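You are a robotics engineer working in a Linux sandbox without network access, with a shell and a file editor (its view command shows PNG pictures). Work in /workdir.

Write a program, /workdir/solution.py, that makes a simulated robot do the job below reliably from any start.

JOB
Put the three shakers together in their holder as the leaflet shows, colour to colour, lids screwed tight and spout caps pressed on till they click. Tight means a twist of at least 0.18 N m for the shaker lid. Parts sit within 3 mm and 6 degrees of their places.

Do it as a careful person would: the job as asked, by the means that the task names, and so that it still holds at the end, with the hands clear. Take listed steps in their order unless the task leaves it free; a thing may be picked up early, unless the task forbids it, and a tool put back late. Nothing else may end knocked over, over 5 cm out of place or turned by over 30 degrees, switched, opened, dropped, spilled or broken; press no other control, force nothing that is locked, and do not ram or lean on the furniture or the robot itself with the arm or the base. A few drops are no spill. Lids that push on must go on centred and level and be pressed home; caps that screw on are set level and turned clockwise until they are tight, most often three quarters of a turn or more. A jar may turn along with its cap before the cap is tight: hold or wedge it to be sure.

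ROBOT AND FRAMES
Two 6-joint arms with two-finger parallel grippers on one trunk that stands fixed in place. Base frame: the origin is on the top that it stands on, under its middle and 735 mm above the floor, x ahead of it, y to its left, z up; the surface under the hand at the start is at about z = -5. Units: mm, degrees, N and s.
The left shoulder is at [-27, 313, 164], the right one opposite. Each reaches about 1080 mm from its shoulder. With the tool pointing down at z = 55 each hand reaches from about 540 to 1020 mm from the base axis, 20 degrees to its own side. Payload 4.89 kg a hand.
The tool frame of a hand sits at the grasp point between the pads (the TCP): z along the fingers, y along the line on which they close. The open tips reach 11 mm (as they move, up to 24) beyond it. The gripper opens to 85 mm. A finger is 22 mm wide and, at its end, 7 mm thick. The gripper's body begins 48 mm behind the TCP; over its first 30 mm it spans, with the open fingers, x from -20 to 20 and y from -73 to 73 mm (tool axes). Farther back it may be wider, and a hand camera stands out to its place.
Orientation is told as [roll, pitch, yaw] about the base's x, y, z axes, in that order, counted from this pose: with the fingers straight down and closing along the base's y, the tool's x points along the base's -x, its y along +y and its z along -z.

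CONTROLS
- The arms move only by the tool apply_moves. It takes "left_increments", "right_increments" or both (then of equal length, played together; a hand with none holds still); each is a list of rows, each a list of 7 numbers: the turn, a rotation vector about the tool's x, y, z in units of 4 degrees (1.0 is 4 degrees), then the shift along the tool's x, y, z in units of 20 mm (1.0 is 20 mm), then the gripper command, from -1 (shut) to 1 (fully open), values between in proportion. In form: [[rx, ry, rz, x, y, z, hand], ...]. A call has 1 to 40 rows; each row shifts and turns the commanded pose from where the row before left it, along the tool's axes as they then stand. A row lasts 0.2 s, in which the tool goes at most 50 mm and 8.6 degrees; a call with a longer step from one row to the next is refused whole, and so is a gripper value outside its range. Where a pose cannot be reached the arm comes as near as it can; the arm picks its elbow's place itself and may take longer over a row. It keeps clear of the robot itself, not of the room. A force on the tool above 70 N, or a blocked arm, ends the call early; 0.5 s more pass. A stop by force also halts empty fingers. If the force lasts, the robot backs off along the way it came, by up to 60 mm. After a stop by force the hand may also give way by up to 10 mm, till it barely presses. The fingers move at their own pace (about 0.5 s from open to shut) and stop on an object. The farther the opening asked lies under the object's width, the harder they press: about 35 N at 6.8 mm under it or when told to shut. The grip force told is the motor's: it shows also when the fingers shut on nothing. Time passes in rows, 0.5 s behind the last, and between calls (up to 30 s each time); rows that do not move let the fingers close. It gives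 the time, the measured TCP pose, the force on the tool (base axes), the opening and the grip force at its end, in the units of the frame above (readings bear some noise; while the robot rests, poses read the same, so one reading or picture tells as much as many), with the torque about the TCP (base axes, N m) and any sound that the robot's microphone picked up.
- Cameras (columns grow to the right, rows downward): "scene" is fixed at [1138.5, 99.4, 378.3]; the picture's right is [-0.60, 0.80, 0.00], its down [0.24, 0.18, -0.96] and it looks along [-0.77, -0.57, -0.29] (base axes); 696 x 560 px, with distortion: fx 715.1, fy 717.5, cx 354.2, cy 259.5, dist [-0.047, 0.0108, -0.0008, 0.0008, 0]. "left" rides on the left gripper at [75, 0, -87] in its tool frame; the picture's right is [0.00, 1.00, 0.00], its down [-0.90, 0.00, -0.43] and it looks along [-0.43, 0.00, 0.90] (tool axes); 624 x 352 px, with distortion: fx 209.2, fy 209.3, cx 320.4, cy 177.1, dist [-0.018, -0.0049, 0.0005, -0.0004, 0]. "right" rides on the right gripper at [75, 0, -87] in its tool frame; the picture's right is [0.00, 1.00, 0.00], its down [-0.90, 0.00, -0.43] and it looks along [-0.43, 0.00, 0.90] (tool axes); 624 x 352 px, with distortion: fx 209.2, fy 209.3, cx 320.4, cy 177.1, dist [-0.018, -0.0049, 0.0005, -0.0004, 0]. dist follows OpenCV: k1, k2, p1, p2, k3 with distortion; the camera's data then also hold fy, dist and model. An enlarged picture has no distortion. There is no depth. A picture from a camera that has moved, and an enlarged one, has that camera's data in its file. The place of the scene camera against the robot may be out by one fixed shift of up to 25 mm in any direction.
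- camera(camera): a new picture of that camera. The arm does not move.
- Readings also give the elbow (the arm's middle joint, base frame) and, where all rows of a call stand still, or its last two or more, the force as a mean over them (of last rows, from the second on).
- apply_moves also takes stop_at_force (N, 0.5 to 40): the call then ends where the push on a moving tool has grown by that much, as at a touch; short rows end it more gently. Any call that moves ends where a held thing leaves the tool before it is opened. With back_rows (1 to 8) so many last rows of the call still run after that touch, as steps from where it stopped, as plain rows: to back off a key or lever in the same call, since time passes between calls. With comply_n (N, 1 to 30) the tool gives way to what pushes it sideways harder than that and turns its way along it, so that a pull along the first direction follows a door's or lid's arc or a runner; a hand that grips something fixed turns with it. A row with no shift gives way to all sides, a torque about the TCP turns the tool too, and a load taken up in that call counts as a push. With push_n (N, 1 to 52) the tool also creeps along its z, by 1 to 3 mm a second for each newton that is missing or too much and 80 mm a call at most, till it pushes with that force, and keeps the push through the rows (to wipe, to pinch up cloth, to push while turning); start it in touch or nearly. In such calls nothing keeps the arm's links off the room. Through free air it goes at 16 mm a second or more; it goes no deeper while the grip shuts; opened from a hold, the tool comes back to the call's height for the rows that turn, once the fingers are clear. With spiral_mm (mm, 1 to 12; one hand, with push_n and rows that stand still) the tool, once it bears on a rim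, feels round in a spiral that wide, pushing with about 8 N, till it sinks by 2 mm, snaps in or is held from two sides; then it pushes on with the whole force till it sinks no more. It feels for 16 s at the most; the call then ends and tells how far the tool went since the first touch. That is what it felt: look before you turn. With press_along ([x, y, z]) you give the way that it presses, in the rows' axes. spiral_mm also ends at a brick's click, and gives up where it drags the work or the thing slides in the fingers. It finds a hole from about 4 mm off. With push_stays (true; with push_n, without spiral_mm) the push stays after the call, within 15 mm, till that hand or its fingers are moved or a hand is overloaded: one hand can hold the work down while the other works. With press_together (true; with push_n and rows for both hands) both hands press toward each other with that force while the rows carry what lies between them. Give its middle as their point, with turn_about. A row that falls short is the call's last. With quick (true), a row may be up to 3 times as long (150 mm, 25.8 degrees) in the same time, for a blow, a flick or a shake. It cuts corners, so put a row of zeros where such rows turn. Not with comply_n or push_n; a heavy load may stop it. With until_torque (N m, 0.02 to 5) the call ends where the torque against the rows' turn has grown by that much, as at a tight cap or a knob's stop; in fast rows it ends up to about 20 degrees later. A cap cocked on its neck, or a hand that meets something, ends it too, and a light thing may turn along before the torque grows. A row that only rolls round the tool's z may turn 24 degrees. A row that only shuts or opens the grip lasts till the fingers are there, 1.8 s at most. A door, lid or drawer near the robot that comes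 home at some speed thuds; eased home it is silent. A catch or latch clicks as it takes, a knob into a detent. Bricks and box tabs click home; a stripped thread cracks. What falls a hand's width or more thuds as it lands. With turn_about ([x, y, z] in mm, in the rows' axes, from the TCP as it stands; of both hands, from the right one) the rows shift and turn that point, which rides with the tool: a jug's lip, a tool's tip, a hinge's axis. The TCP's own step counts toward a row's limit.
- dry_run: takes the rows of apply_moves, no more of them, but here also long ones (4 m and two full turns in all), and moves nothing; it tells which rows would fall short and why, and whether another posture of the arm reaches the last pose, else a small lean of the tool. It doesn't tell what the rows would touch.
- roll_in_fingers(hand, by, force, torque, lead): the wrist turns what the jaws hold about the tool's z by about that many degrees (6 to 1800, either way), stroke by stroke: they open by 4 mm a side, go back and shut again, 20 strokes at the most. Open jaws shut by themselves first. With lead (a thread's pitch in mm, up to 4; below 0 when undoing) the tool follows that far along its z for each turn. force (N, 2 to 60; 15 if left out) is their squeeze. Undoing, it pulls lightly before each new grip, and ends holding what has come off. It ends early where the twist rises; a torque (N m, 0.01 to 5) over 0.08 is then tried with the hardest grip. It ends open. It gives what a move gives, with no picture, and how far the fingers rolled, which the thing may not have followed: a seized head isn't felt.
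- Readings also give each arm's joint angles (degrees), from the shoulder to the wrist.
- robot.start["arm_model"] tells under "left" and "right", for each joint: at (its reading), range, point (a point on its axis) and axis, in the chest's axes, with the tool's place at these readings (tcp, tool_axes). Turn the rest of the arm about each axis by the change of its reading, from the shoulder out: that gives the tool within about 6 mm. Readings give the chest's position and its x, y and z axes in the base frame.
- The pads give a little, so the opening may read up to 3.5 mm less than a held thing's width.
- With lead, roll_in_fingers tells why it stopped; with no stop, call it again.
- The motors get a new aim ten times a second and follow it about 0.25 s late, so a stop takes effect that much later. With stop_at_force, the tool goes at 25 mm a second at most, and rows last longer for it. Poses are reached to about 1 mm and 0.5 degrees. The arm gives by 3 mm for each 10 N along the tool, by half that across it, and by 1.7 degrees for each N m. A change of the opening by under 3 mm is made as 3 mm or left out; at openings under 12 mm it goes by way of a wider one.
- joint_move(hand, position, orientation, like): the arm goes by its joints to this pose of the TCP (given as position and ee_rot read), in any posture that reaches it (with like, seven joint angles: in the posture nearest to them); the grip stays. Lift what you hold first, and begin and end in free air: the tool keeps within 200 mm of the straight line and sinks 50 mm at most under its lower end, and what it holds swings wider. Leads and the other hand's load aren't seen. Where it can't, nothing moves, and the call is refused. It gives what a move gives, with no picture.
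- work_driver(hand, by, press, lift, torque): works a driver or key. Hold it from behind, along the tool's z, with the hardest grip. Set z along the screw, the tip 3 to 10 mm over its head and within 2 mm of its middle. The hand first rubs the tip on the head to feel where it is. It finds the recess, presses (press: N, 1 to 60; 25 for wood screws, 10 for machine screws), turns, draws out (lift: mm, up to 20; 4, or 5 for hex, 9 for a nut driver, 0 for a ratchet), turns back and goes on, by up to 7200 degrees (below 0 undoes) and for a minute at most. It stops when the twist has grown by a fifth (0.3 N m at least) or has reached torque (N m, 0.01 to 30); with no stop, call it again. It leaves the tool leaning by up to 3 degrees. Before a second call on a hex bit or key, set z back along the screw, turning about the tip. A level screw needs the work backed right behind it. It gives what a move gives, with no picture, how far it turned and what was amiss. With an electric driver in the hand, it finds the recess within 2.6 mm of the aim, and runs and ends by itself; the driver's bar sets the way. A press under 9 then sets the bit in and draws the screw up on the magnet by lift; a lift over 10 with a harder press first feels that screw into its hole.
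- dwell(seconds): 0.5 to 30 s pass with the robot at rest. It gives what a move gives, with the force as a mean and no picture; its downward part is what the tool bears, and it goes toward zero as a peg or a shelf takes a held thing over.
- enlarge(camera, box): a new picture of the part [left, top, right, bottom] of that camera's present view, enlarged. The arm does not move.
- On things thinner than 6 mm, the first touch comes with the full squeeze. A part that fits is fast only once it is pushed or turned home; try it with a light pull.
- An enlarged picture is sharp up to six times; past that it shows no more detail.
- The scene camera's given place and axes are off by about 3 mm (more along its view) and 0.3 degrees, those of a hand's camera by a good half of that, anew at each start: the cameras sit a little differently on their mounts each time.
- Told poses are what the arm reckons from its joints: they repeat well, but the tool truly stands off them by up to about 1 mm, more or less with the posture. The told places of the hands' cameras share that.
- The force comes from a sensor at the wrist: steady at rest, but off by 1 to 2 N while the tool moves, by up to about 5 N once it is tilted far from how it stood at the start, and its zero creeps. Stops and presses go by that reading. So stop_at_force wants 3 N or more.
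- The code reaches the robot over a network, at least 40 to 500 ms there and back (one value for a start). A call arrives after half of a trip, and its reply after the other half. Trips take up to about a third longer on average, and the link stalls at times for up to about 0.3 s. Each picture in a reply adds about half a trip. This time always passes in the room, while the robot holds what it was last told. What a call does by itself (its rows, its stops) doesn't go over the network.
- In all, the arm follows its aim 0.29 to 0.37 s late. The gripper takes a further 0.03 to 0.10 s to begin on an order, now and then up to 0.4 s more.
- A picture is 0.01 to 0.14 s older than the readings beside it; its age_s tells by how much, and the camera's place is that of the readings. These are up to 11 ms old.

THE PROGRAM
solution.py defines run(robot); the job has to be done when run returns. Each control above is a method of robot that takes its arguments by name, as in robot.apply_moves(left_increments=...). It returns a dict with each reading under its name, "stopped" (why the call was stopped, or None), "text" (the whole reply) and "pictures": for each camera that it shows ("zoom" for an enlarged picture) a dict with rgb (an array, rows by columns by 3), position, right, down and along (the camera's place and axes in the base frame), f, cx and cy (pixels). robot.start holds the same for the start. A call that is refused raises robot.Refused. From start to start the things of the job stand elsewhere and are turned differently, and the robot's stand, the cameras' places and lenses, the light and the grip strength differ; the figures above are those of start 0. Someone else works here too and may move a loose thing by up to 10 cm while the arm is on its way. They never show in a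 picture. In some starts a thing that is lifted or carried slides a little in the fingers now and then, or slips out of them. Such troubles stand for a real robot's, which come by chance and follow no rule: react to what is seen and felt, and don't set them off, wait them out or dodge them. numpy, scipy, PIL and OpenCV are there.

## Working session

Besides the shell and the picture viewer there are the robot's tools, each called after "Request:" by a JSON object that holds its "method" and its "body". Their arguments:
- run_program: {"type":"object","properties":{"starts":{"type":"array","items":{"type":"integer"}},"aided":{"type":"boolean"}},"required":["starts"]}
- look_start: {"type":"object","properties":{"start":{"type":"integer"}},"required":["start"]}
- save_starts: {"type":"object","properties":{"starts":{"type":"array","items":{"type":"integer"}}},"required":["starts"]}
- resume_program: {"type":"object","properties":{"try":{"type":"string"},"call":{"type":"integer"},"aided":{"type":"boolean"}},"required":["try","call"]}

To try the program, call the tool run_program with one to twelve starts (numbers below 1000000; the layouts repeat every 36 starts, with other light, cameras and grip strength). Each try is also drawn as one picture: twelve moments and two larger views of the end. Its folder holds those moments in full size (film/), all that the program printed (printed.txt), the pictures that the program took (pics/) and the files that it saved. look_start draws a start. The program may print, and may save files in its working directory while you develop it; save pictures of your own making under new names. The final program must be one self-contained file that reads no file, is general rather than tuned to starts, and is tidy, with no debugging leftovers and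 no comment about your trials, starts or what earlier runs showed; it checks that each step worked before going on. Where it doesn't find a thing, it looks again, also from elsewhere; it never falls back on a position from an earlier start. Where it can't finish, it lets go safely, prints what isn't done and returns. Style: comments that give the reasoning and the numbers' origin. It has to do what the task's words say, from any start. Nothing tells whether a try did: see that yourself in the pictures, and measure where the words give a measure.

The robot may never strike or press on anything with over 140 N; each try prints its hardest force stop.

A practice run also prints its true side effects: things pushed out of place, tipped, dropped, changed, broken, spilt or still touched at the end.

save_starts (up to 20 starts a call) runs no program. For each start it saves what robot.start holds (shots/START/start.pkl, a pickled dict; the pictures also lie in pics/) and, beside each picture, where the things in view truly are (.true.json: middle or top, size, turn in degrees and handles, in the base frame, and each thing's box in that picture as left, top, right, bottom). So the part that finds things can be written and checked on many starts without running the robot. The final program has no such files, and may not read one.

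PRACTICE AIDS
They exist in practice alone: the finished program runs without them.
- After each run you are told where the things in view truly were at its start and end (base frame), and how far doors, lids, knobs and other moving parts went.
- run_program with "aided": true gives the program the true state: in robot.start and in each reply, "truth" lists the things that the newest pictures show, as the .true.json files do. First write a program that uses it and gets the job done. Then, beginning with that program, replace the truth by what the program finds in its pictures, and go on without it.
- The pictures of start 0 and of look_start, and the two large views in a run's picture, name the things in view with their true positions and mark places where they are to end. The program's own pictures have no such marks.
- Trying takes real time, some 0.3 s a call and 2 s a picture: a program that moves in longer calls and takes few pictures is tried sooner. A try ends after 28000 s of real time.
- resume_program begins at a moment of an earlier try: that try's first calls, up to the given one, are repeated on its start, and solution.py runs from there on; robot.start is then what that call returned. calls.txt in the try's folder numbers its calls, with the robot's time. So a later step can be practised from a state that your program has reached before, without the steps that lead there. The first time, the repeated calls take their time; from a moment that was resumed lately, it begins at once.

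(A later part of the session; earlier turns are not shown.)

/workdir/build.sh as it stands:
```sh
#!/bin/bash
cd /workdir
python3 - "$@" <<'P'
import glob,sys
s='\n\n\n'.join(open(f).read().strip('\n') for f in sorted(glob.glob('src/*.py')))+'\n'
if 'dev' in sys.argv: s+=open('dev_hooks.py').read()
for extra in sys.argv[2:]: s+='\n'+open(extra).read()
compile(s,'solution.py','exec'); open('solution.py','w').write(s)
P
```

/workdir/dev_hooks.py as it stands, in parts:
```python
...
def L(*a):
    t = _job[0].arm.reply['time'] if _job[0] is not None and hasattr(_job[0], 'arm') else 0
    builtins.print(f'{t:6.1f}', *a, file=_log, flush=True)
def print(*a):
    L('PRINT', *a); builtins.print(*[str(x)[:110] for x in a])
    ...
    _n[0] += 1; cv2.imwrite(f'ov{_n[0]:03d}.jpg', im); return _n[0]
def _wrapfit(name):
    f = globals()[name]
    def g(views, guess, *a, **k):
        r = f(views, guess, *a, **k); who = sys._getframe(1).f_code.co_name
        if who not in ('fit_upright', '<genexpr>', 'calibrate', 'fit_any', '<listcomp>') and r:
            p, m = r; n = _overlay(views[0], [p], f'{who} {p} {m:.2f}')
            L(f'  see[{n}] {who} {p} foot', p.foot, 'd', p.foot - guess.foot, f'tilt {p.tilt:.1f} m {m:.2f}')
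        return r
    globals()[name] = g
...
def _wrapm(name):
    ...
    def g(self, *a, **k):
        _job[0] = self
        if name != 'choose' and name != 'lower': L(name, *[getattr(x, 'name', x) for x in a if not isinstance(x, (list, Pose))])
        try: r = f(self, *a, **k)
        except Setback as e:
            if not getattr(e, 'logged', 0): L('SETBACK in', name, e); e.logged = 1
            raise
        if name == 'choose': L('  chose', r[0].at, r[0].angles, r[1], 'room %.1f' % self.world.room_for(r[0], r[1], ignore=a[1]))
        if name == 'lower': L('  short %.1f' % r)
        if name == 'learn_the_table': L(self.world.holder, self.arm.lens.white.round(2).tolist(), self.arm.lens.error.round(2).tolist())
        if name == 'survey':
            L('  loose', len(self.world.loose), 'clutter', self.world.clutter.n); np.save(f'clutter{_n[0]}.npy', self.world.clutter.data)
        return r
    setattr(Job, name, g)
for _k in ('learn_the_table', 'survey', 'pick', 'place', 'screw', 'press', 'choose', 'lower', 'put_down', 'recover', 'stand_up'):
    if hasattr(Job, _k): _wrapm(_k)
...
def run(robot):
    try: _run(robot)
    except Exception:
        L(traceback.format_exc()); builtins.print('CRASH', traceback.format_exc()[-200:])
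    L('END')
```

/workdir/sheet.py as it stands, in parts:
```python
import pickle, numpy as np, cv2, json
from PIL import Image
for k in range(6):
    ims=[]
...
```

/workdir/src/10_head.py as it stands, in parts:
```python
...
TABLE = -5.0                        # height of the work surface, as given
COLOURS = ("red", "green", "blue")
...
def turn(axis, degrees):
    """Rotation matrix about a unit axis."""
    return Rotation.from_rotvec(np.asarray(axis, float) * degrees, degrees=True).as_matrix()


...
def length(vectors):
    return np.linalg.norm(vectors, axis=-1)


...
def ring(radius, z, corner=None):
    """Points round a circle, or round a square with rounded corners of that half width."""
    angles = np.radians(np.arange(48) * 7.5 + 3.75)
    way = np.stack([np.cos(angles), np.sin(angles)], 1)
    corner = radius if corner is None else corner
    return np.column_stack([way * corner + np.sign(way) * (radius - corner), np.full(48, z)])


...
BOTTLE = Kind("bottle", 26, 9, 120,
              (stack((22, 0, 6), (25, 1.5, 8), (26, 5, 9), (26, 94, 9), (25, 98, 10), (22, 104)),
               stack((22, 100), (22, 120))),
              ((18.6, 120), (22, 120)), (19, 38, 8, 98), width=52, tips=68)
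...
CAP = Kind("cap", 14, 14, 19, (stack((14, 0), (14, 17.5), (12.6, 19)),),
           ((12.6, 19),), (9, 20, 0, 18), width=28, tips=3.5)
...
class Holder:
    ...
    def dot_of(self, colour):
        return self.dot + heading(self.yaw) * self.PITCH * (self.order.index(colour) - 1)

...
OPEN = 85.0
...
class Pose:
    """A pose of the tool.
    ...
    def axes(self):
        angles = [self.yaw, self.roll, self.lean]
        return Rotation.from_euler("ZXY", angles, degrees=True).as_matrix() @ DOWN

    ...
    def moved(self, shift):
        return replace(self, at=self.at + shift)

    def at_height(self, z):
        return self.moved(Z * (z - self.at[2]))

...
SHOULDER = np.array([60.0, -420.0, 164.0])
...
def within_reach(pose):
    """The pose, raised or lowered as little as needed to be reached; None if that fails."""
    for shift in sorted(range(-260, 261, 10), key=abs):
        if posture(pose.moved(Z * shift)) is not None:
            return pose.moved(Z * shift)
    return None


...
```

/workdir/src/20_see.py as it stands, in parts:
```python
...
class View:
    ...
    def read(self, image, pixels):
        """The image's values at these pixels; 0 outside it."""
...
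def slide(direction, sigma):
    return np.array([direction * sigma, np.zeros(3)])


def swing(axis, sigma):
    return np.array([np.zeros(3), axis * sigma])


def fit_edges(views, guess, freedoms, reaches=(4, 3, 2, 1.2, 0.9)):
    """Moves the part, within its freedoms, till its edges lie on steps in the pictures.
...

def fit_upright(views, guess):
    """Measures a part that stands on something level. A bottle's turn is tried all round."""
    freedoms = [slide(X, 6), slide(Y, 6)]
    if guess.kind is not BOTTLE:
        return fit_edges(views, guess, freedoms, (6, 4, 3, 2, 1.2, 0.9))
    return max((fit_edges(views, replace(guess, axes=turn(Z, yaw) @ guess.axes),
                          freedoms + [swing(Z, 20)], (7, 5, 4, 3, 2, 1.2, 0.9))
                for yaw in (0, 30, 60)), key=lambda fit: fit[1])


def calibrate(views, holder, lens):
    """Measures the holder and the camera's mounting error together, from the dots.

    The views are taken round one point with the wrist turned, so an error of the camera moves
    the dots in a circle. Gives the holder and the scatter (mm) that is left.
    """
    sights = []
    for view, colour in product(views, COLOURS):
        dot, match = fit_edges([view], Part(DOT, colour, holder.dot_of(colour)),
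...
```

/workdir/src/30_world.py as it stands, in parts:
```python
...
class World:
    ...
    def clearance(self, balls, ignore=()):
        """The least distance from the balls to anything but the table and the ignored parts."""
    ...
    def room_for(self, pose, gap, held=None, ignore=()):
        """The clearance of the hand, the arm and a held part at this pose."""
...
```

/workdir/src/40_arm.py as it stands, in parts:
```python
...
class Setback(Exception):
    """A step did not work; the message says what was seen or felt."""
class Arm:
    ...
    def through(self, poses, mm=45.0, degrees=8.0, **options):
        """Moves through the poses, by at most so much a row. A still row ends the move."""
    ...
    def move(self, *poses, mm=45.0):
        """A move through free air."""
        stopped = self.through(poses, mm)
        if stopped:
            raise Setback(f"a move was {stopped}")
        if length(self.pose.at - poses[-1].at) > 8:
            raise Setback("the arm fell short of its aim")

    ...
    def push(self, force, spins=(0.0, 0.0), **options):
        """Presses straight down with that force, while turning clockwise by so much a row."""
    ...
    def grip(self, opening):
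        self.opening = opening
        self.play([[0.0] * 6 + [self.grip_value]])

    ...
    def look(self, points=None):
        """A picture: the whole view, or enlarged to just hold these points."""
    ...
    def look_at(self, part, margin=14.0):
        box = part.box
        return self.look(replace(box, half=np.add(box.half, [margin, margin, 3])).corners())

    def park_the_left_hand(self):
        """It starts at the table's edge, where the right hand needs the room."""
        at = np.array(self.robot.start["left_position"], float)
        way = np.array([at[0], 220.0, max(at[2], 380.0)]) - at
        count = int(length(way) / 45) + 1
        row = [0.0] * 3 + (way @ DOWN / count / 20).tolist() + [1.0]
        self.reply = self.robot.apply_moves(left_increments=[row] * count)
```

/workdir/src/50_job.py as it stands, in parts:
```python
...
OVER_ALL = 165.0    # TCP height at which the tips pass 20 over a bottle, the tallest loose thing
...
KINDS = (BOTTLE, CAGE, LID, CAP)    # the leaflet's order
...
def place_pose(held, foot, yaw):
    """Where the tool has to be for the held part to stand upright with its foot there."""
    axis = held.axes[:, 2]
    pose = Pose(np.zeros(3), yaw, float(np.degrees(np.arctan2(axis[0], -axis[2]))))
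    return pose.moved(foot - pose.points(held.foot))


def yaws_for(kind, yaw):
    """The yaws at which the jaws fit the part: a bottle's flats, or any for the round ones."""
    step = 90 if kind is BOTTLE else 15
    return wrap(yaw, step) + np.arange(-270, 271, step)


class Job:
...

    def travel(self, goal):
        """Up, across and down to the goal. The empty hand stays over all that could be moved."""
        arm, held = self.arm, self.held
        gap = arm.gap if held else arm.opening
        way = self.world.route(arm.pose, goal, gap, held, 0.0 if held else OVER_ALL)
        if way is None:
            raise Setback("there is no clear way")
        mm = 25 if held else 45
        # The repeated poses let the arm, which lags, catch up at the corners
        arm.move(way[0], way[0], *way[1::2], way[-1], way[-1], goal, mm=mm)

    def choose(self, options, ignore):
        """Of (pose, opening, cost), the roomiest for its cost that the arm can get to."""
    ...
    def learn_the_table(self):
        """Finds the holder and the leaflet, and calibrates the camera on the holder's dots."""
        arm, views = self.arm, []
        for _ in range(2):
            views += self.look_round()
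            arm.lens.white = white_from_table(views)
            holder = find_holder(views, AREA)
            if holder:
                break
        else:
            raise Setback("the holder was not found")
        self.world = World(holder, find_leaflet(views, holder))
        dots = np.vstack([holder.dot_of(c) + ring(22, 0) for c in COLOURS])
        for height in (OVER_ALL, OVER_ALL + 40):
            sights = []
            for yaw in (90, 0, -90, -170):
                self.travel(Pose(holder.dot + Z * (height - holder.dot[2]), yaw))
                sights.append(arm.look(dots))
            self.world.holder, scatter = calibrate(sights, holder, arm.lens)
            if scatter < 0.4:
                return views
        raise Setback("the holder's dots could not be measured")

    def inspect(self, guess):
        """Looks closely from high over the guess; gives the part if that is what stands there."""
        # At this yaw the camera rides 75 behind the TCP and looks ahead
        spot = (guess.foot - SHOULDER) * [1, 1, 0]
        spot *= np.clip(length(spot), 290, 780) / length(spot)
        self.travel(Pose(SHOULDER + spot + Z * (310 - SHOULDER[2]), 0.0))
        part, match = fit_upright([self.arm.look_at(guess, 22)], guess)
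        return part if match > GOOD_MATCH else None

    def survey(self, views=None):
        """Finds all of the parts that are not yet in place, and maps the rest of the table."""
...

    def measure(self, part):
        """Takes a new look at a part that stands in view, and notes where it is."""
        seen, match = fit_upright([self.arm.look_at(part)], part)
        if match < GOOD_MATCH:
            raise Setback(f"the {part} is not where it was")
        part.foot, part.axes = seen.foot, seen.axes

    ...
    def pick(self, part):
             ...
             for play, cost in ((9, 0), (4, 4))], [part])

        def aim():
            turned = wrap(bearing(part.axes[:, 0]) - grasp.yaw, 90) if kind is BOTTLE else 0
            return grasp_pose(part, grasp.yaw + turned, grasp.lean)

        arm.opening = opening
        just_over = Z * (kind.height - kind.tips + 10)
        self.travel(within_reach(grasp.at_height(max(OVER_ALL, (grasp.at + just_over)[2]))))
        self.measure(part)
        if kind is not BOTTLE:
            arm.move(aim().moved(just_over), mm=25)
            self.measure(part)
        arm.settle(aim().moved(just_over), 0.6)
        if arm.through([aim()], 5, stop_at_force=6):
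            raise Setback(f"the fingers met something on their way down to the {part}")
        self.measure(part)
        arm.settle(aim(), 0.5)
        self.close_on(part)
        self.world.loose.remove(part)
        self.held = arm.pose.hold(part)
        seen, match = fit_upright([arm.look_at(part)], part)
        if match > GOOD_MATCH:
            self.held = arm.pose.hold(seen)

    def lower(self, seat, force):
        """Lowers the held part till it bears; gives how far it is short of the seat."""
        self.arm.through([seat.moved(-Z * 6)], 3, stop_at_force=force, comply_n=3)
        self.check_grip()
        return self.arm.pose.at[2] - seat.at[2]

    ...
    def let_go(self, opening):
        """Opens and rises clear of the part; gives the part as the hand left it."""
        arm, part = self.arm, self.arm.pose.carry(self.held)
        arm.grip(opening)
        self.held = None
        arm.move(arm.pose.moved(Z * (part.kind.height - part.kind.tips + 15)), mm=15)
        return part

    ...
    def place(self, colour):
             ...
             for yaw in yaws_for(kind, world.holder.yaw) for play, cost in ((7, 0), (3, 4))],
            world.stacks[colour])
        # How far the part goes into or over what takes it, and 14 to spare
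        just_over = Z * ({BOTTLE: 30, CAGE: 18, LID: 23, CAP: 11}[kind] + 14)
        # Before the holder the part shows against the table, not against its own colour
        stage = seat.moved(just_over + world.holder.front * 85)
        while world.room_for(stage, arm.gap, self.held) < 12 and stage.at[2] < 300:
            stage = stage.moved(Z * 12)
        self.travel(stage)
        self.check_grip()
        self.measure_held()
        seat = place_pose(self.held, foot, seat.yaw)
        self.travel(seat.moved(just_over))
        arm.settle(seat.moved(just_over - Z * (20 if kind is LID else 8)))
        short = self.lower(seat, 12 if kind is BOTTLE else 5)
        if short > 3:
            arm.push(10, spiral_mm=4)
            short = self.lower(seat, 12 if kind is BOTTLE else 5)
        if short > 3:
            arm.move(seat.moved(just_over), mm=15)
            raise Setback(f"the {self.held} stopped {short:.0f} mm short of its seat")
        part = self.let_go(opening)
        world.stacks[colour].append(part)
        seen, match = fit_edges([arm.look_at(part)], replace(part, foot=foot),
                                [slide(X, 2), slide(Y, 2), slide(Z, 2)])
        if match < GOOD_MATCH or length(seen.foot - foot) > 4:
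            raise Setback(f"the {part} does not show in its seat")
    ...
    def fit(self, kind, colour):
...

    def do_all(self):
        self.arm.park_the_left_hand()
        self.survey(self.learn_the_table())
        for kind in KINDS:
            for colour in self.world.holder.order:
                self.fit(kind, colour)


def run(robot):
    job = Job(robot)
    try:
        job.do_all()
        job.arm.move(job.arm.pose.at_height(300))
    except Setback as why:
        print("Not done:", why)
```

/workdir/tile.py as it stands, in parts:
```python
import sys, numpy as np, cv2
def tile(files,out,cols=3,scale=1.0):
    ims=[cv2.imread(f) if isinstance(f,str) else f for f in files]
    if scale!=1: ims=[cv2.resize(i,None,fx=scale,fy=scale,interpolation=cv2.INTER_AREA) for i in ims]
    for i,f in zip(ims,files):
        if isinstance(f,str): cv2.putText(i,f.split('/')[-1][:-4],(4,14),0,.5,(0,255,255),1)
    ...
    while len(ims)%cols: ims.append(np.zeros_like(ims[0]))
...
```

```bash
cd /workdir; cut -c1-210 runs/015_start0/log.txt | head -70
```

```text
   2.1 learn_the_table
  38.0 Holder(dot=array([ 515.3, -459.1,   31. ]), yaw=np.float64(-0.05420468081276999), order=('blue', 'green', 'red')) [-0.08, 0.05] [-0.19, 0.43, 2.09, -0.17, 0.0, 0.0]
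  38.0 survey
  45.7   see[1] inspect red lid foot [ 739.8 -539.8   -5. ] d [2.3 0.2 0. ] tilt 0.0 m 1.00
  49.5   see[2] inspect red cap foot [ 694.2 -275.2   -5. ] d [-0.5 -0.2  0. ] tilt 0.0 m 1.00
  52.3   see[3] inspect green cap foot [ 651.6 -354.9   -5. ] d [0.5 0.2 0. ] tilt 0.0 m 1.00
  56.5   see[4] inspect green lid foot [ 284.7 -398.2   -5. ] d [1.4 0.1 0. ] tilt 0.0 m 1.00
  59.1   see[5] inspect blue cap foot [ 317.8 -469.5   -5. ] d [ 1.1 -0.8  0. ] tilt 0.0 m 0.90
  62.7   see[6] inspect white cage foot [ 555.9 -375.2   -5. ] d [ 0.9 -0.2  0. ] tilt 0.0 m 1.00
  66.9   see[7] inspect red bottle foot [ 300.1 -548.7   -5. ] d [ 0.1 -0.2  0. ] tilt 0.0 m 0.92
  70.7   see[8] inspect white cage foot [ 360.7 -318.2   -5. ] d [2.4 0.1 0. ] tilt 0.0 m 1.00
  73.5   see[9] inspect white cage foot [ 413.3 -393.5   -5. ] d [0.8 1.5 0. ] tilt 0.0 m 1.00
  76.5   see[10] inspect green bottle foot [ 503.8 -291.    -5. ] d [-1.2  1.5  0. ] tilt 0.0 m 0.91
  80.4   see[11] inspect blue lid foot [ 727.6 -427.9   -5. ] d [0.1 2.1 0. ] tilt 0.0 m 0.87
  85.8   see[12] inspect blue bottle foot [ 273.3 -233.3   -5. ] d [ 0.8 -0.8  0. ] tilt 0.0 m 0.85
  85.8   loose 12 clutter 1878
  85.8 pick blue bottle
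  85.8   chose [ 273.3 -233.3   83.6] [14.1  0.   0. ] 70 room 73.8
  89.5   see[13] measure blue bottle foot [ 272.4 -233.7   -5. ] d [-0.9 -0.4  0. ] tilt 0.0 m 0.83
  94.2     mv 14 stop_a=6 [ 272.7 -233.5   84.5] [14.5  0.3 -0.2] F [0.1, -0.7, 0.1] Tz 0.0 gap 69.9 
  94.2   see[14] measure blue bottle foot [ 272.6 -234.2   -5. ] d [ 0.2 -0.5  0. ] tilt 0.0 m 0.68
  99.2     mv 1  [ 272.8 -234.3   83.7] [12.8 -0.1 -0.1] F [0.3, 0.1, 0.0] Tz 0.01 gap 52.5 
  99.2   see[15] pick blue bottle foot [ 272.7 -233.9   -5. ] d [0.1 0.3 0. ] tilt 0.0 m 0.67
  99.2 place blue
  99.2   chose [ 427.2 -498.9   89.7] [-0.1 -0.1  0. ] 66 room 41.2
 104.8   see[16] measure_held blue bottle foot [ 428.4 -413.3   55.2] d [ 1.7  0.3 -1.6] tilt 0.5 m 0.76
 115.9     mv 15 stop_a=12 comply=3 [ 426.9 -499.4  114. ] [ 0.1  0.1 -0.1] F [0.4, 0.1, -0.9] Tz 0.02 gap 52.5 stopped in row 7 : the force on the tool changed by as much as was asked
 115.9   short 22.7
 135.0     mv 2 push_n=10 spiral=4 [ 427.9 -499.    89.5] [ 0.2 -0.1 -0.7] F [1.1, -1.7, 6.5] Tz -0.05 gap 52.0  the right tool went since the first touch: [0.5, 0.5, 0.2]
 136.0     mv 2 stop_a=12 comply=3 [ 427.3 -499.9   89.4] [ 0.2 -0.3  0. ] F [1.8, -0.2, 10.0] Tz 0.04 gap 52.0 
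 136.0   short -1.9
 137.6     mv 1  [ 427.4 -499.9   89.3] [ 0.2 -0.3  0. ] F [-0.9, 0.0, -0.6] Tz 0.01 gap 66.0 
 139.4   see[17] place blue bottle foot [ 429.  -498.4   -0.1] d [ 1.7  0.1 -1.1] tilt 0.6 m 0.75
 139.4   see[18] measure blue bottle foot [ 427.1 -498.5    1. ] d [-0.2 -0.1  0. ] tilt 0.0 m 0.83
 139.4 pick green bottle
 139.4   chose [ 503.8 -291.    83.6] [-7.6  0.   0. ] 70 room 58.9
 143.4   see[19] measure green bottle foot [ 503.4 -291.2   -5. ] d [-0.4 -0.2  0. ] tilt 0.0 m 0.93
 148.1     mv 14 stop_a=6 [ 503.9 -291.5   84. ] [-7.6  0.1  0. ] F [0.2, 0.2, 0.8] Tz 0.02 gap 69.9 
 148.1   see[20] measure green bottle foot [ 503.  -291.9   -5. ] d [-0.3 -0.7  0. ] tilt 0.0 m 0.94
 154.2     mv 1  [ 502.9 -292.3   84.2] [-9.6 -0.2  0.2] F [-0.2, 0.8, 0.2] Tz 0.01 gap 52.5 
 154.2   see[21] pick green bottle foot [ 503.3 -291.3   -5. ] d [0.2 0.5 0. ] tilt 0.0 m 0.92
 154.2 place green
 154.2   chose [ 515.  -499.2   90.2] [-0.1 -0.2  0. ] 66 room 37.9
 158.5   see[22] measure_held green bottle foot [ 516.3 -413.4   43.8] d [ 0.4 -0.1 -0.9] tilt 0.6 m 0.90
 169.8     mv 16 stop_a=12 comply=3 [ 514.6 -499.5  114.7] [ 0.3 -0.6  0.3] F [-0.2, -0.2, -0.9] Tz 0.02 gap 52.0 stopped in row 8 : the force on the tool changed by as much as was asked
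 169.8   short 23.6
 177.3     mv 2 push_n=10 spiral=4 [ 513.2 -501.6   90.9] [-1.6 -1.2  1.4] F [1.1, 1.1, -0.2] Tz 0.05 gap 52.0 stopped in row 2 : it sank and bears again, or is held from two sides the right tool went since the
 178.7     mv 4 stop_a=12 comply=3 [ 514.6 -499.6   90.2] [-0.4 -0.4  0. ] F [-0.2, 0.1, 0.5] Tz 0.03 gap 52.0 stopped in row 4 : the force on the tool changed by as much as was asked
 178.7   short -0.9
 179.7     mv 1  [ 514.6 -499.6   90.1] [-0.4 -0.4  0. ] F [0.2, -0.1, -0.2] Tz 0.02 gap 66.0 
 181.6   see[23] place green bottle foot [ 515.2 -499.1    0.1] d [-0.  -0.6 -0.9] tilt 0.2 m 0.88
 181.6   see[24] measure green bottle foot [ 514.9 -498.7    1. ] d [-0.4 -0.2  0. ] tilt 0.0 m 0.87
 181.6 pick red bottle
 181.6   chose [ 300.1 -548.7   83.6] [31.7  0.   0. ] 70 room 58.7
 185.6   see[25] measure red bottle foot [ 299.7 -549.2   -5. ] d [-0.4 -0.5  0. ] tilt 0.0 m 0.90
 190.3     mv 14 stop_a=6 [ 299.9 -549.2   84.1] [32.6  0.  -0.2] F [0.7, 0.1, -0.2] Tz 0.04 gap 69.9 
 190.3   see[26] measure red bottle foot [ 299.8 -549.3   -5. ] d [ 0.1 -0.1 -0. ] tilt 0.0 m 0.83
 195.3     mv 1  [ 299.7 -549.    84. ] [31.7  0.  -0.1] F [0.1, 0.0, -0.2] Tz 0.02 gap 52.0 
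 195.3   see[27] pick red bottle foot [ 299.4 -548.6   -5. ] d [-0.4  0.8  0. ] tilt 0.0 m 0.80
 195.3 place red
 195.3   chose [ 603.2 -499.3   90. ] [-0.1  0.   0. ] 66 room 38.0
 204.2   see[28] measure_held red bottle foot [ 603.  -413.    43.6] d [-0.3  0.1 -1.1] tilt 0.0 m 0.89
 216.2     mv 15 stop_a=12 comply=3 [ 603.3 -499.3   90.1] [ 0.1 -0.1 -0.1] F [-0.2, -0.6, 6.1] Tz 0.01 gap 52.0 
 216.2   short -1.0
 217.8     mv 1  [ 603.2 -499.2   90. ] [ 0.1 -0.1 -0.1] F [-0.1, -0.3, -0.5] Tz 0.03 gap 66.0 
 219.7   see[29] place red bottle foot [ 602.9 -498.2   -0.1] d [-0.3  0.4 -1.1] tilt 0.0 m 0.90
 219.7   see[30] measure red bottle foot [ 602.2 -498.1    1. ] d [-1.   0.5  0. ] tilt 0.0 m 0.90
 219.7 pick white cage
 219.7   chose [ 413.3 -393.5   40.9] [30.  0.  0.] 27 room 14.9
 224.2   see[31] measure white cage foot [ 412.8 -393.9   -5. ] d [-0.5 -0.4  0. ] tilt 0.0 m 1.00
```

```bash
cd /workdir && tail -n +71 runs/015_start0/log.txt | cut -c1-190; cd runs/015_start0; python3 ../../tile.py ../../view/a.png 3 .7 ov012.jpg ov013.jpg ov014.jpg ov016.jpg ov017.jpg ov033.jpg ov035.jpg ov036.jpg $(ls ov*.jpg | tail -1)
```

```text
 226.3   see[32] measure white cage foot [ 412.5 -394.4   -5. ] d [-0.2 -0.5  0. ] tilt 0.0 m 0.91
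 234.6     mv 6 stop_a=6 [ 413.2 -394.2   40.6] [29.9  0.1 -0.1] F [-0.2, 0.1, 0.0] Tz 0.03 gap 26.8 
 234.6   see[33] measure white cage foot [ 412.3 -394.3   -5. ] d [-0.2  0.   0. ] tilt 0.0 m 0.79
 237.9     mv 1  [ 412.3 -394.8   40.7] [29.9  0.1 -0.1] F [0.7, 0.3, -0.1] Tz 0.02 gap 8.8 
 237.9   see[34] pick white cage foot [ 412.2 -394.1   -5. ] d [-0.1  0.2  0. ] tilt 0.0 m 0.80
 237.9 place blue
 237.9   chose [ 427.2 -499.2  148.7] [29.9  0.1  0. ] 23 room 43.6
 241.2   see[35] measure_held white cage foot [ 426.9 -413.   135.5] d [0.2 0.2 1.1] tilt 0.8 m 0.83
 253.1     mv 12 stop_a=5 comply=3 [ 427.5 -499.8  148.7] [30.   0.8  0. ] F [0.0, 0.2, 0.4] Tz 0.03 gap 8.8 stopped in row 11 : the force on the tool changed by as much as was asked
 253.1   short 1.1
 254.2     mv 1  [ 427.5 -499.8  148.6] [29.9  0.8  0. ] F [-0.3, 0.3, -0.2] Tz 0.03 gap 22.9 
 255.4   see[36] place white cage foot [ 427.  -499.3  104.4] d [-0.1 -0.8  1.4] tilt 0.1 m 1.00
 255.4   see[37] measure white cage foot [ 427.8 -498.9  103. ] d [ 0.7 -0.4  0. ] tilt 0.0 m 1.00
 255.4 pick white cage
 255.4   chose [ 555.9 -375.2   40.9] [30.  0.  0.] 27 room 33.5
 259.5   see[38] measure white cage foot [ 555.3 -375.6   -5. ] d [-0.6 -0.5  0. ] tilt 0.0 m 1.00
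 261.5   see[39] measure white cage foot [ 555.3 -375.6   -5. ] d [0. 0. 0.] tilt 0.0 m 0.00
 261.5 SETBACK in pick the white cage is not where it was
 261.5 PRINT Not done: the white cage is not where it was
 261.5 END
```

View /workdir/view/a.png

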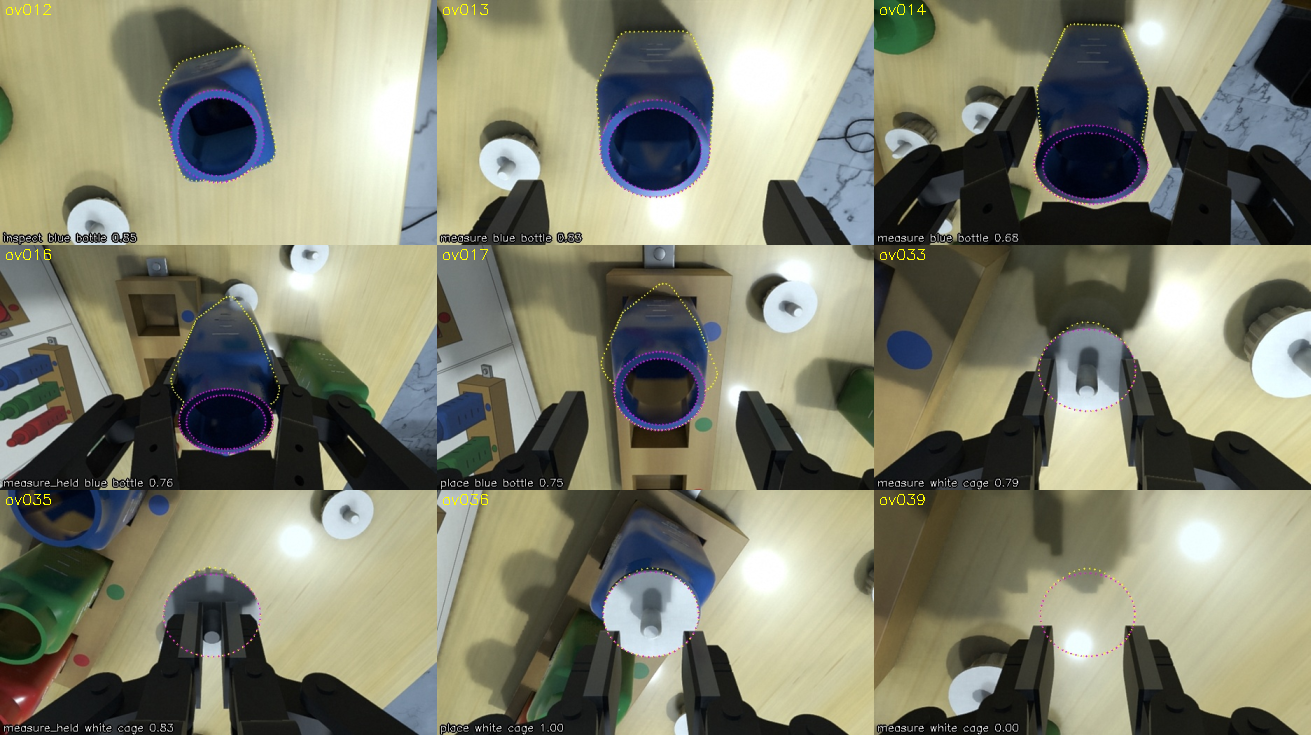

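```bash
cd /workdir && python3 - <<'E'
s=open('src/20_see.py').read()
a=s.index('def fit_upright'); b=s.index('def calibrate')
s=s[:a]+'''def fit_upright(views, guess, turns=()):
    """Measures a part that stands on something level; a bottle's turn too, from those given."""
    freedoms = [slide(X, 6), slide(Y, 6)]
    if guess.kind is not BOTTLE or not turns:
        return fit_edges(views, guess, freedoms, (6, 4, 3, 2, 1.2, 0.9))
    return max((fit_edges(views, replace(guess, axes=turn(Z, yaw) @ guess.axes),
                          freedoms + [swing(Z, 20)], (7, 5, 4, 3, 2, 1.2, 0.9))
                for yaw in turns), key=lambda fit: fit[1])


'''+s[b:]
open('src/20_see.py','w').write(s)

s=open('src/50_job.py').read()
a=s.index('        dots = np.vstack([holder.dot_of(c)'); b=s.index('    def inspect')
s=s[:a]+'''        self.survey(views)

    def calibrate(self):
        """Looks at the holder's dots from two heights, with the wrist turned all round."""
        arm, world = self.arm, self.world
        dots = np.vstack([world.holder.dot_of(c) + ring(22, 0) for c in COLOURS])
        sights = []
        for extra in (0, 30):
            for yaw, height in ((90, 200), (90, 50), (0, 50), (0, 200), (-90, 200), (-90, 50),
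                                (-170, 50)):
                pose = Pose(world.holder.dot + Z * (height + extra), yaw)
                while world.room_for(pose, arm.opening) < 15 and pose.at[2] < 300:
                    pose = pose.moved(Z * 15)
                self.travel(pose, 0.0)
                sights.append(arm.look(dots))
            world.holder, scatter = calibrate(sights, world.holder, arm.lens)
            if scatter < 0.4:
                return
        raise Setback("the holder's dots could not be measured")

'''+s[b:]
s=s.replace('''    def travel(self, goal):
        """Up, across and down to the goal. The empty hand stays over all that could be moved."""''','''    def travel(self, goal, lowest=OVER_ALL):
        """Up, across and down to the goal; by default over all that someone could have moved."""''')
s=s.replace("gap, held, 0.0 if held else OVER_ALL)","gap, held, lowest)")
s=s.replace("self.travel(stage)","self.travel(stage, 0.0)").replace("self.travel(seat.moved(just_over))","self.travel(seat.moved(just_over), 0.0)")
s=s.replace("part, match = fit_upright([self.arm.look_at(guess, 22)], guess)","part, match = fit_upright([self.arm.look_at(guess, 22)], guess, (0, 30, 60))")
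s=s.replace('''    def measure(self, part):''','''    def measure(self, part, turns=()):''').replace("seen, match = fit_upright([self.arm.look_at(part)], part)","seen, match = fit_upright([self.arm.look_at(part)], part, turns)")
s=s.replace('''(grasp.at + just_over)[2]))))
        self.measure(part)''','''(grasp.at + just_over)[2]))))
        self.measure(part, (0, 30, 60))''')
s=s.replace('''        self.world.loose.remove(part)
''','''        self.world.loose.remove(part)
        part.axes = turn(Z, arm.pose.yaw)       # the pads have squared a bottle to themselves
''')
a=s.index('    def do_all')
s=s[:a]+'''    def put_down(self):
        """Stands the held part on the nearest roomy bit of bare table."""
        arm, world, kind = self.arm, self.world, self.held.kind
        spots = world.bare.data
        reach = length(spots - SHOULDER[:2])
        # 62 bare cells fill a circle of 36 mm: that keeps it off the table's edge
        amid = world.bare.query_ball_point(spots, 36, return_length=True) > 55
        spots = spots[amid & (reach > 300) & (reach < 750)]
        spots = spots[np.argsort(length(spots - arm.pose.at[:2]))]
        foot = next((np.array([*spot, TABLE]) for room in (75, 55, 40) for spot in spots
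                     if world.clearance(np.array([[*spot, 20.0, room]])) > 0), None)
        if foot is None:
            raise Setback("there is no free place on the table")
        seat, opening = self.choose([(place_pose(self.held, foot, yaw), kind.width + 14, 0.0)
                                     for yaw in yaws_for(CAP, 0)], [])
        self.travel(seat.moved(Z * 20), 0.0)
        arm.through([seat.moved(-Z * 12)], 3, stop_at_force=5)
        self.let_go(opening)

    def recover(self):
        """After a setback: empties the hand, and finds out anew where everything is."""
        arm = self.arm
        if self.held and arm.gap > self.held.kind.width - 4:
            self.put_down()
        self.held = None
        arm.move(within_reach(arm.pose.at_height(max(arm.pose.at[2], OVER_ALL + 30))))
        arm.grip(OPEN)
        self.survey()

    def do_all(self):
        self.arm.park_the_left_hand()
        self.learn_the_table()
        self.calibrate()
        for kind in KINDS:
            for colour in self.world.holder.order:
                for _ in range(3):
                    try:
                        self.fit(kind, colour)
                        break
                    except Setback as why:
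                        print("Setback:", why)
                        del self.world.stacks[colour][KINDS.index(kind):]
                        self.recover()
                else:
                    raise Setback("too many setbacks")


'''+s[s.index('def run(robot)'):]
s=s.replace('''        short = self.lower(seat, 12 if kind is BOTTLE else 5)
        if short > 3:
            arm.push(10, spiral_mm=4)
            short = self.lower(seat, 12 if kind is BOTTLE else 5)
''','''        for attempt in range(3):
            if attempt == 2:
                arm.push(10, spiral_mm=4)
            short = self.lower(seat, 12 if kind is BOTTLE else 5)
            if short < 3:
                break
''')
open('src/50_job.py','w').write(s)

s=open('dev_hooks.py').read()
s=s.replace("def _wrapfit(name):","import pickle\n_fits = []\ndef _wrapfit(name):")
s=s.replace("            L(f'  see[{n}]","            v = views[0]; _fits.append((n, who, p.kind.name, p.colour, p.foot.copy(), p.axes.copy(), m, {k: x for k, x in v.picture.items() if k != 'rgb'}, cv2.imencode('.png', np.asarray(v.picture['rgb']))[1], v.hand.at, v.hand.angles, v.gap))\n            L(f'  see[{n}]")
s=s.replace("if name == 'learn_the_table':","if name == 'calibrate':").replace("('learn_the_table', 'survey',","('learn_the_table', 'calibrate', 'survey',")
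s=s.replace("    L('END')","    L('END'); pickle.dump((_job[0].arm.lens.white, _job[0].arm.lens.error, _fits), open('fits.pkl', 'wb'))")
open('dev_hooks.py','w').write(s)
E
./build.sh dev; df -h /workdir | tail -1; nproc
```

```text
/dev/vda        252G  1.7G   80G   3% /
2
```

Request:
{"method": "run_program", "body": {"starts": [36,40,42,43,44,49]}}

```text
start 36: the program ran to its end; ended at 843 s after 465 calls; force stops 0; side effects: none; picture: runs/016_start36/film.png
truly, at the start (base frame, mm): shaker bottle middle [300.0, -550.0, 55.0], turned 122.0 degrees; mixing cage middle [360.0, -320.0, 12.0], turned -168.0 degrees; shaker bottle middle [503.0, -293.0, 55.0], turned 82.0 degrees; mixing cage middle [555.0, -377.0, 12.0], turned 172.0 degrees; shaker bottle middle [273.0, -235.0, 55.0], turned -76.0 degrees; mixing cage middle [412.0, -395.0, 12.0], turned -5.0 degrees; shaker lid middle [739.0, -541.0, 13.0], turned 70.0 degrees; spout cap middle [694.0, -277.0, 5.0], turned 10.0 degrees; shaker lid middle [284.0, -400.0, 13.0], turned 70.0 degrees; spout cap middle [651.0, -357.0, 5.0], turned 43.0 degrees; shaker lid middle [727.0, -429.0, 13.0], turned 167.0 degrees; spout cap middle [317.0, -471.0, 5.0], turned 137.0 degrees; leaflet middle [504.0, -717.0, 128.0], turned -176.0 degrees; whisk middle [853.0, -525.0, 59.0], turned -180.0 degrees
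truly, at the end (base frame, mm): shaker bottle middle [603.0, -500.0, 61.0], turned 87.0 degrees; mixing cage middle [603.0, -499.0, 120.0], turned -170.0 degrees; shaker bottle middle [515.0, -500.0, 61.0], turned -3.0 degrees; mixing cage middle [515.0, -500.0, 120.0], turned 168.0 degrees; shaker bottle middle [427.0, -500.0, 61.0], turned -92.0 degrees; mixing cage middle [428.0, -499.0, 120.0], turned -10.0 degrees; shaker lid middle [603.0, -500.0, 125.0], turned -90.0 degrees; spout cap middle [694.0, -277.0, 5.0], turned 10.0 degrees; shaker lid middle [515.0, -500.0, 126.0], turned -115.0 degrees; spout cap middle [651.0, -357.0, 5.0], turned 43.0 degrees; shaker lid middle [427.0, -500.0, 126.0], turned -17.0 degrees; spout cap middle [428.0, -500.0, 139.0], turned 136.0 degrees; post sleeve middle [853.0, -425.0, 60.0], turned -180.0 degrees; post sleeve middle [853.0, -475.0, 60.0], turned -180.0 degrees; whisk middle [853.0, -525.0, 59.0], turned -180.0 degrees; thumb nut middle [926.0, -385.0, 2.0], turned -180.0 degrees
Setback: the blue cap is not where it was
Setback: the blue cap was not found
Setback: the blue cap was not found
Not done: too many setbacks

start 40: the program ran to its end; ended at 400 s after 225 calls; force stops 0; side effects: none; picture: runs/016_start40/film.png
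truly, at the start (base frame, mm): shaker bottle middle [323.0, -406.0, 55.0], turned -121.0 degrees; mixing cage middle [580.0, -322.0, 12.0], turned 84.0 degrees; shaker bottle middle [712.0, -589.0, 55.0], turned 151.0 degrees; mixing cage middle [622.0, -395.0, 12.0], turned 178.0 degrees; shaker bottle middle [193.0, -488.0, 55.0], turned -130.0 degrees; mixing cage middle [302.0, -553.0, 12.0], turned 76.0 degrees; shaker lid middle [618.0, -247.0, 13.0], turned -66.0 degrees; spout cap middle [368.0, -298.0, 5.0], turned 133.0 degrees; shaker lid middle [525.0, -417.0, 13.0], turned 173.0 degrees; spout cap middle [751.0, -358.0, 5.0], turned 141.0 degrees; shaker lid middle [642.0, -478.0, 13.0], turned 157.0 degrees; spout cap middle [291.0, -321.0, 5.0], turned 106.0 degrees; leaflet middle [394.0, -720.0, 128.0], turned -178.0 degrees
truly, at the end (base frame, mm): shaker bottle middle [323.0, -406.0, 55.0], turned -121.0 degrees; mixing cage middle [602.0, -279.0, 12.0], turned 90.0 degrees; shaker bottle middle [712.0, -589.0, 55.0], turned 151.0 degrees; mixing cage middle [622.0, -395.0, 12.0], turned 178.0 degrees; shaker bottle middle [544.0, -313.0, 21.0], turned 63.0 degrees; mixing cage middle [302.0, -553.0, 12.0], turned 76.0 degrees; shaker lid middle [622.0, -236.0, 13.0], turned -70.0 degrees; spout cap middle [368.0, -298.0, 5.0], turned 133.0 degrees; shaker lid middle [529.0, -416.0, 13.0], turned 169.0 degrees; spout cap middle [751.0, -358.0, 5.0], turned 141.0 degrees; shaker lid middle [642.0, -478.0, 13.0], turned 157.0 degrees; spout cap middle [291.0, -321.0, 5.0], turned 106.0 degrees; post sleeve middle [803.0, -425.0, 60.0], turned -180.0 degrees; post sleeve middle [803.0, -475.0, 60.0], turned -180.0 degrees; whisk middle [803.0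, -525.0, 59.0], turned -180.0 degrees; thumb nut middle [876.0, -385.0, 2.0], turned -180.0 degrees
Setback: the blue bottle does not sit in the fingers as it was taken
Setback: a move was stopped in row 7 (right hand): the held thing left the tool; the commanded pose is now the measured
Setback: the blue bottle was not found
Not done: too many setbacks

start 42: the program ran to its end; ended at 811 s after 400 calls; force stops 0; side effects: mx sleeve0 is still touched; picture: runs/016_start42/film.png
truly, at the start (base frame, mm): shaker bottle middle [646.0, -389.0, 55.0], turned 14.0 degrees; mixing cage middle [722.0, -318.0, 12.0], turned -12.0 degrees; shaker bottle middle [843.0, -478.0, 55.0], turned 140.0 degrees; mixing cage middle [721.0, -235.0, 12.0], turned -40.0 degrees; shaker bottle middle [346.0, -541.0, 55.0], turned -4.0 degrees; mixing cage middle [325.0, -335.0, 12.0], turned -24.0 degrees; shaker lid middle [951.0, -365.0, 13.0], turned -90.0 degrees; spout cap middle [556.0, -429.0, 5.0], turned 10.0 degrees; shaker lid middle [561.0, -338.0, 13.0], turned 24.0 degrees; spout cap middle [566.0, -261.0, 5.0], turned 101.0 degrees; shaker lid middle [727.0, -403.0, 13.0], turned -92.0 degrees; spout cap middle [840.0, -404.0, 5.0], turned 163.0 degrees; leaflet middle [608.0, -751.0, 128.0], turned 162.0 degrees
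truly, at the end (base frame, mm): shaker bottle middle [703.0, -499.0, 61.0], turned 0.0 degrees; shaker bottle middle [615.0, -500.0, 61.0], turned 88.0 degrees; mixing cage middle [704.0, -500.0, 120.0], turned -41.0 degrees; shaker bottle middle [527.0, -500.0, 61.0], turned -3.0 degrees; mixing cage middle [527.0, -500.0, 120.0], turned -27.0 degrees; shaker lid middle [951.0, -365.0, 13.0], turned -90.0 degrees; spout cap middle [556.0, -429.0, 5.0], turned 10.0 degrees; shaker lid middle [615.0, -500.0, 126.0], turned -161.0 degrees; spout cap middle [566.0, -261.0, 5.0], turned 101.0 degrees; shaker lid middle [527.0, -500.0, 126.0], turned 82.0 degrees; spout cap middle [840.0, -404.0, 5.0], turned 163.0 degrees; post sleeve middle [953.0, -425.0, 60.0], turned -180.0 degrees; post sleeve middle [953.0, -475.0, 60.0], turned -180.0 degrees; thumb nut middle [1026.0, -385.0, 2.0], turned -180.0 degrees; thumb nut middle [1026.0, -447.0, 2.0], turned -180.0 degrees; whisk middle [953.0, -525.0, 59.0], turned -180.0 degrees
Setback: the white cage is not where it was
Setback: the fingers met something on their way down to the red lid
Setback: the arm fell short of its aim
Not done: the arm fell short of its aim

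start 43: the program ran to its end; ended at 885 s after 553 calls; force stops 0; side effects: none; picture: runs/016_start43/film.png
truly, at the start (base frame, mm): shaker bottle middle [269.0, -367.0, 55.0], turned -93.0 degrees; mixing cage middle [545.0, -415.0, 12.0], turned 65.0 degrees; shaker bottle middle [646.0, -508.0, 55.0], turned 81.0 degrees; mixing cage middle [477.0, -349.0, 12.0], turned -80.0 degrees; shaker bottle middle [271.0, -540.0, 55.0], turned -131.0 degrees; mixing cage middle [464.0, -560.0, 12.0], turned -67.0 degrees; shaker lid middle [640.0, -400.0, 13.0], turned 15.0 degrees; spout cap middle [348.0, -313.0, 5.0], turned -158.0 degrees; shaker lid middle [188.0, -577.0, 13.0], turned -5.0 degrees; spout cap middle [437.0, -420.0, 5.0], turned 34.0 degrees; shaker lid middle [649.0, -294.0, 13.0], turned 76.0 degrees; spout cap middle [329.0, -425.0, 5.0], turned 100.0 degrees; leaflet middle [514.0, -728.0, 128.0], turned 175.0 degrees
truly, at the end (base frame, mm): shaker bottle middle [553.0, -500.0, 61.0], turned -93.0 degrees; mixing cage middle [465.0, -499.0, 120.0], turned 59.0 degrees; shaker bottle middle [465.0, -500.0, 61.0], turned -2.0 degrees; mixing cage middle [553.0, -501.0, 120.0], turned -83.0 degrees; shaker bottle middle [377.0, -500.0, 61.0], turned -92.0 degrees; mixing cage middle [377.0, -500.0, 120.0], turned -70.0 degrees; shaker lid middle [553.0, -500.0, 126.0], turned -170.0 degrees; spout cap middle [348.0, -313.0, 5.0], turned -158.0 degrees; shaker lid middle [465.0, -500.0, 126.0], turned 171.0 degrees; spout cap middle [465.0, -500.0, 139.0], turned 34.0 degrees; shaker lid middle [377.0, -500.0, 126.0], turned -108.0 degrees; spout cap middle [377.0, -500.0, 138.0], turned 101.0 degrees
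Setback: the red bottle was not found
Setback: the green cap is not where it was
Setback: the green cap was not found
Setback: the green cap was not found
Not done: too many setbacks

start 44: the program ran to its end; ended at 945 s after 540 calls; force stops 0; side effects: mx whisk tipped; mx whisk was pushed out of place; picture: runs/016_start44/film.png
truly, at the start (base frame, mm): shaker bottle middle [367.0, -197.0, 55.0], turned -156.0 degrees; mixing cage middle [556.0, -293.0, 12.0], turned -23.0 degrees; shaker bottle middle [620.0, -553.0, 55.0], turned 148.0 degrees; mixing cage middle [471.0, -419.0, 12.0], turned 179.0 degrees; shaker bottle middle [348.0, -370.0, 55.0], turned 85.0 degrees; mixing cage middle [273.0, -559.0, 12.0], turned 64.0 degrees; shaker lid middle [647.0, -373.0, 13.0], turned 151.0 degrees; spout cap middle [745.0, -397.0, 5.0], turned -157.0 degrees; shaker lid middle [256.0, -445.0, 13.0], turned -143.0 degrees; spout cap middle [735.0, -512.0, 5.0], turned -29.0 degrees; shaker lid middle [755.0, -693.0, 13.0], turned -83.0 degrees; spout cap middle [498.0, -596.0, 5.0], turned -46.0 degrees; leaflet middle [483.0, -748.0, 128.0], turned -178.0 degrees
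truly, at the end (base frame, mm): shaker bottle middle [553.0, -500.0, 61.0], turned -92.0 degrees; mixing cage middle [465.0, -500.0, 120.0], turned -25.0 degrees; shaker bottle middle [465.0, -500.0, 61.0], turned 88.0 degrees; mixing cage middle [378.0, -501.0, 120.0], turned 174.0 degrees; shaker bottle middle [378.0, -501.0, 61.0], turned 90.0 degrees; mixing cage middle [554.0, -500.0, 120.0], turned 60.0 degrees; shaker lid middle [553.0, -500.0, 125.0], turned -68.0 degrees; spout cap middle [553.0, -500.0, 138.0], turned -157.0 degrees; shaker lid middle [465.0, -500.0, 126.0], turned 33.0 degrees; spout cap middle [465.0, -500.0, 138.0], turned -29.0 degrees; shaker lid middle [378.0, -501.0, 125.0], turned 88.0 degrees; spout cap middle [378.0, -501.0, 138.0], turned -45.0 degrees; leaflet middle [483.0, -748.0, 128.0], turned -178.0 degrees; post sleeve middle [803.0, -474.0, 60.0], turned 180.0 degrees; post sleeve middle [803.0, -424.0, 60.0], turned -180.0 degrees; whisk middle [814.0, -481.0, 8.0], turned 112.0 degrees
Setback: the fingers met something on their way down to the red cap

start 49: the program ran to its end; ended at 795 s after 482 calls; force stops 0; side effects: none; picture: runs/016_start49/film.png
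truly, at the start (base frame, mm): shaker bottle middle [415.0, -477.0, 55.0], turned 156.0 degrees; mixing cage middle [686.0, -308.0, 12.0], turned 46.0 degrees; shaker bottle middle [897.0, -630.0, 55.0], turned 9.0 degrees; mixing cage middle [762.0, -275.0, 12.0], turned -23.0 degrees; shaker bottle middle [323.0, -496.0, 55.0], turned 10.0 degrees; mixing cage middle [481.0, -242.0, 12.0], turned -158.0 degrees; shaker lid middle [704.0, -411.0, 13.0], turned 6.0 degrees; spout cap middle [608.0, -260.0, 5.0], turned -103.0 degrees; shaker lid middle [360.0, -384.0, 13.0], turned -64.0 degrees; spout cap middle [828.0, -248.0, 5.0], turned -157.0 degrees; shaker lid middle [823.0, -409.0, 13.0], turned -139.0 degrees; spout cap middle [492.0, -337.0, 5.0], turned -126.0 degrees; leaflet middle [557.0, -723.0, 128.0], turned -167.0 degrees
truly, at the end (base frame, mm): shaker bottle middle [703.0, -500.0, 61.0], turned 88.0 degrees; mixing cage middle [527.0, -500.0, 120.0], turned 45.0 degrees; shaker bottle middle [615.0, -500.0, 61.0], turned -2.0 degrees; shaker bottle middle [527.0, -500.0, 61.0], turned -2.0 degrees; mixing cage middle [704.0, -500.0, 120.0], turned -163.0 degrees; shaker lid middle [703.0, -500.0, 126.0], turned -180.0 degrees; spout cap middle [703.0, -500.0, 138.0], turned -103.0 degrees; shaker lid middle [615.0, -500.0, 126.0], turned 111.0 degrees; spout cap middle [615.0, -500.0, 138.0], turned -157.0 degrees; shaker lid middle [527.0, -500.0, 126.0], turned 36.0 degrees; spout cap middle [527.0, -500.0, 138.0], turned -125.0 degrees; leaflet middle [557.0, -723.0, 128.0], turned -167.0 degrees; whisk middle [953.0, -525.0, 59.0], turned -180.0 degrees; post sleeve middle [953.0, -475.0, 60.0], turned -180.0 degrees; post sleeve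 middle [953.0, -425.0, 60.0], turned -180.0 degrees; motor hood middle [1028.0, -520.0, 15.0], turned -180.0 degrees
```

```bash
cd /workdir; for d in runs/016_*; do echo $d; grep -E "SETBACK|Error|leaves|left the|END" $d/log.txt | cut -c1-200; done
```

```text
runs/016_start36
 731.5 SETBACK in place the blue cap is not where it was
 842.1 END
runs/016_start40
 125.7 SETBACK in place the blue bottle does not sit in the fingers as it was taken
 236.3     mv 16  [ 424.9 -367.4  227.5] [14.7  0.   0.1] F [1.0, 0.3, -0.4] Tz 0.0 gap 0.0 stopped in row 7 : the held thing left the tool
 236.3 SETBACK in place a move was stopped in row 7 (right hand): the held thing left the tool; the commanded pose is now the measured one
 236.3 PRINT Setback: a move was stopped in row 7 (right hand): the held thing left the tool; the commanded pose is now the measured one
 399.4 END
runs/016_start42
 383.3 SETBACK in pick the white cage is not where it was
 749.2 SETBACK in pick the fingers met something on their way down to the red lid
 809.1 SETBACK in pick the arm fell short of its aim
 810.6 SETBACK in recover the arm fell short of its aim
 810.6 END
runs/016_start43
 795.9 SETBACK in place the green cap is not where it was
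 885.0 END
runs/016_start44
 858.0 SETBACK in pick the fingers met something on their way down to the red cap
 944.8 END
runs/016_start49
 794.6 END
```

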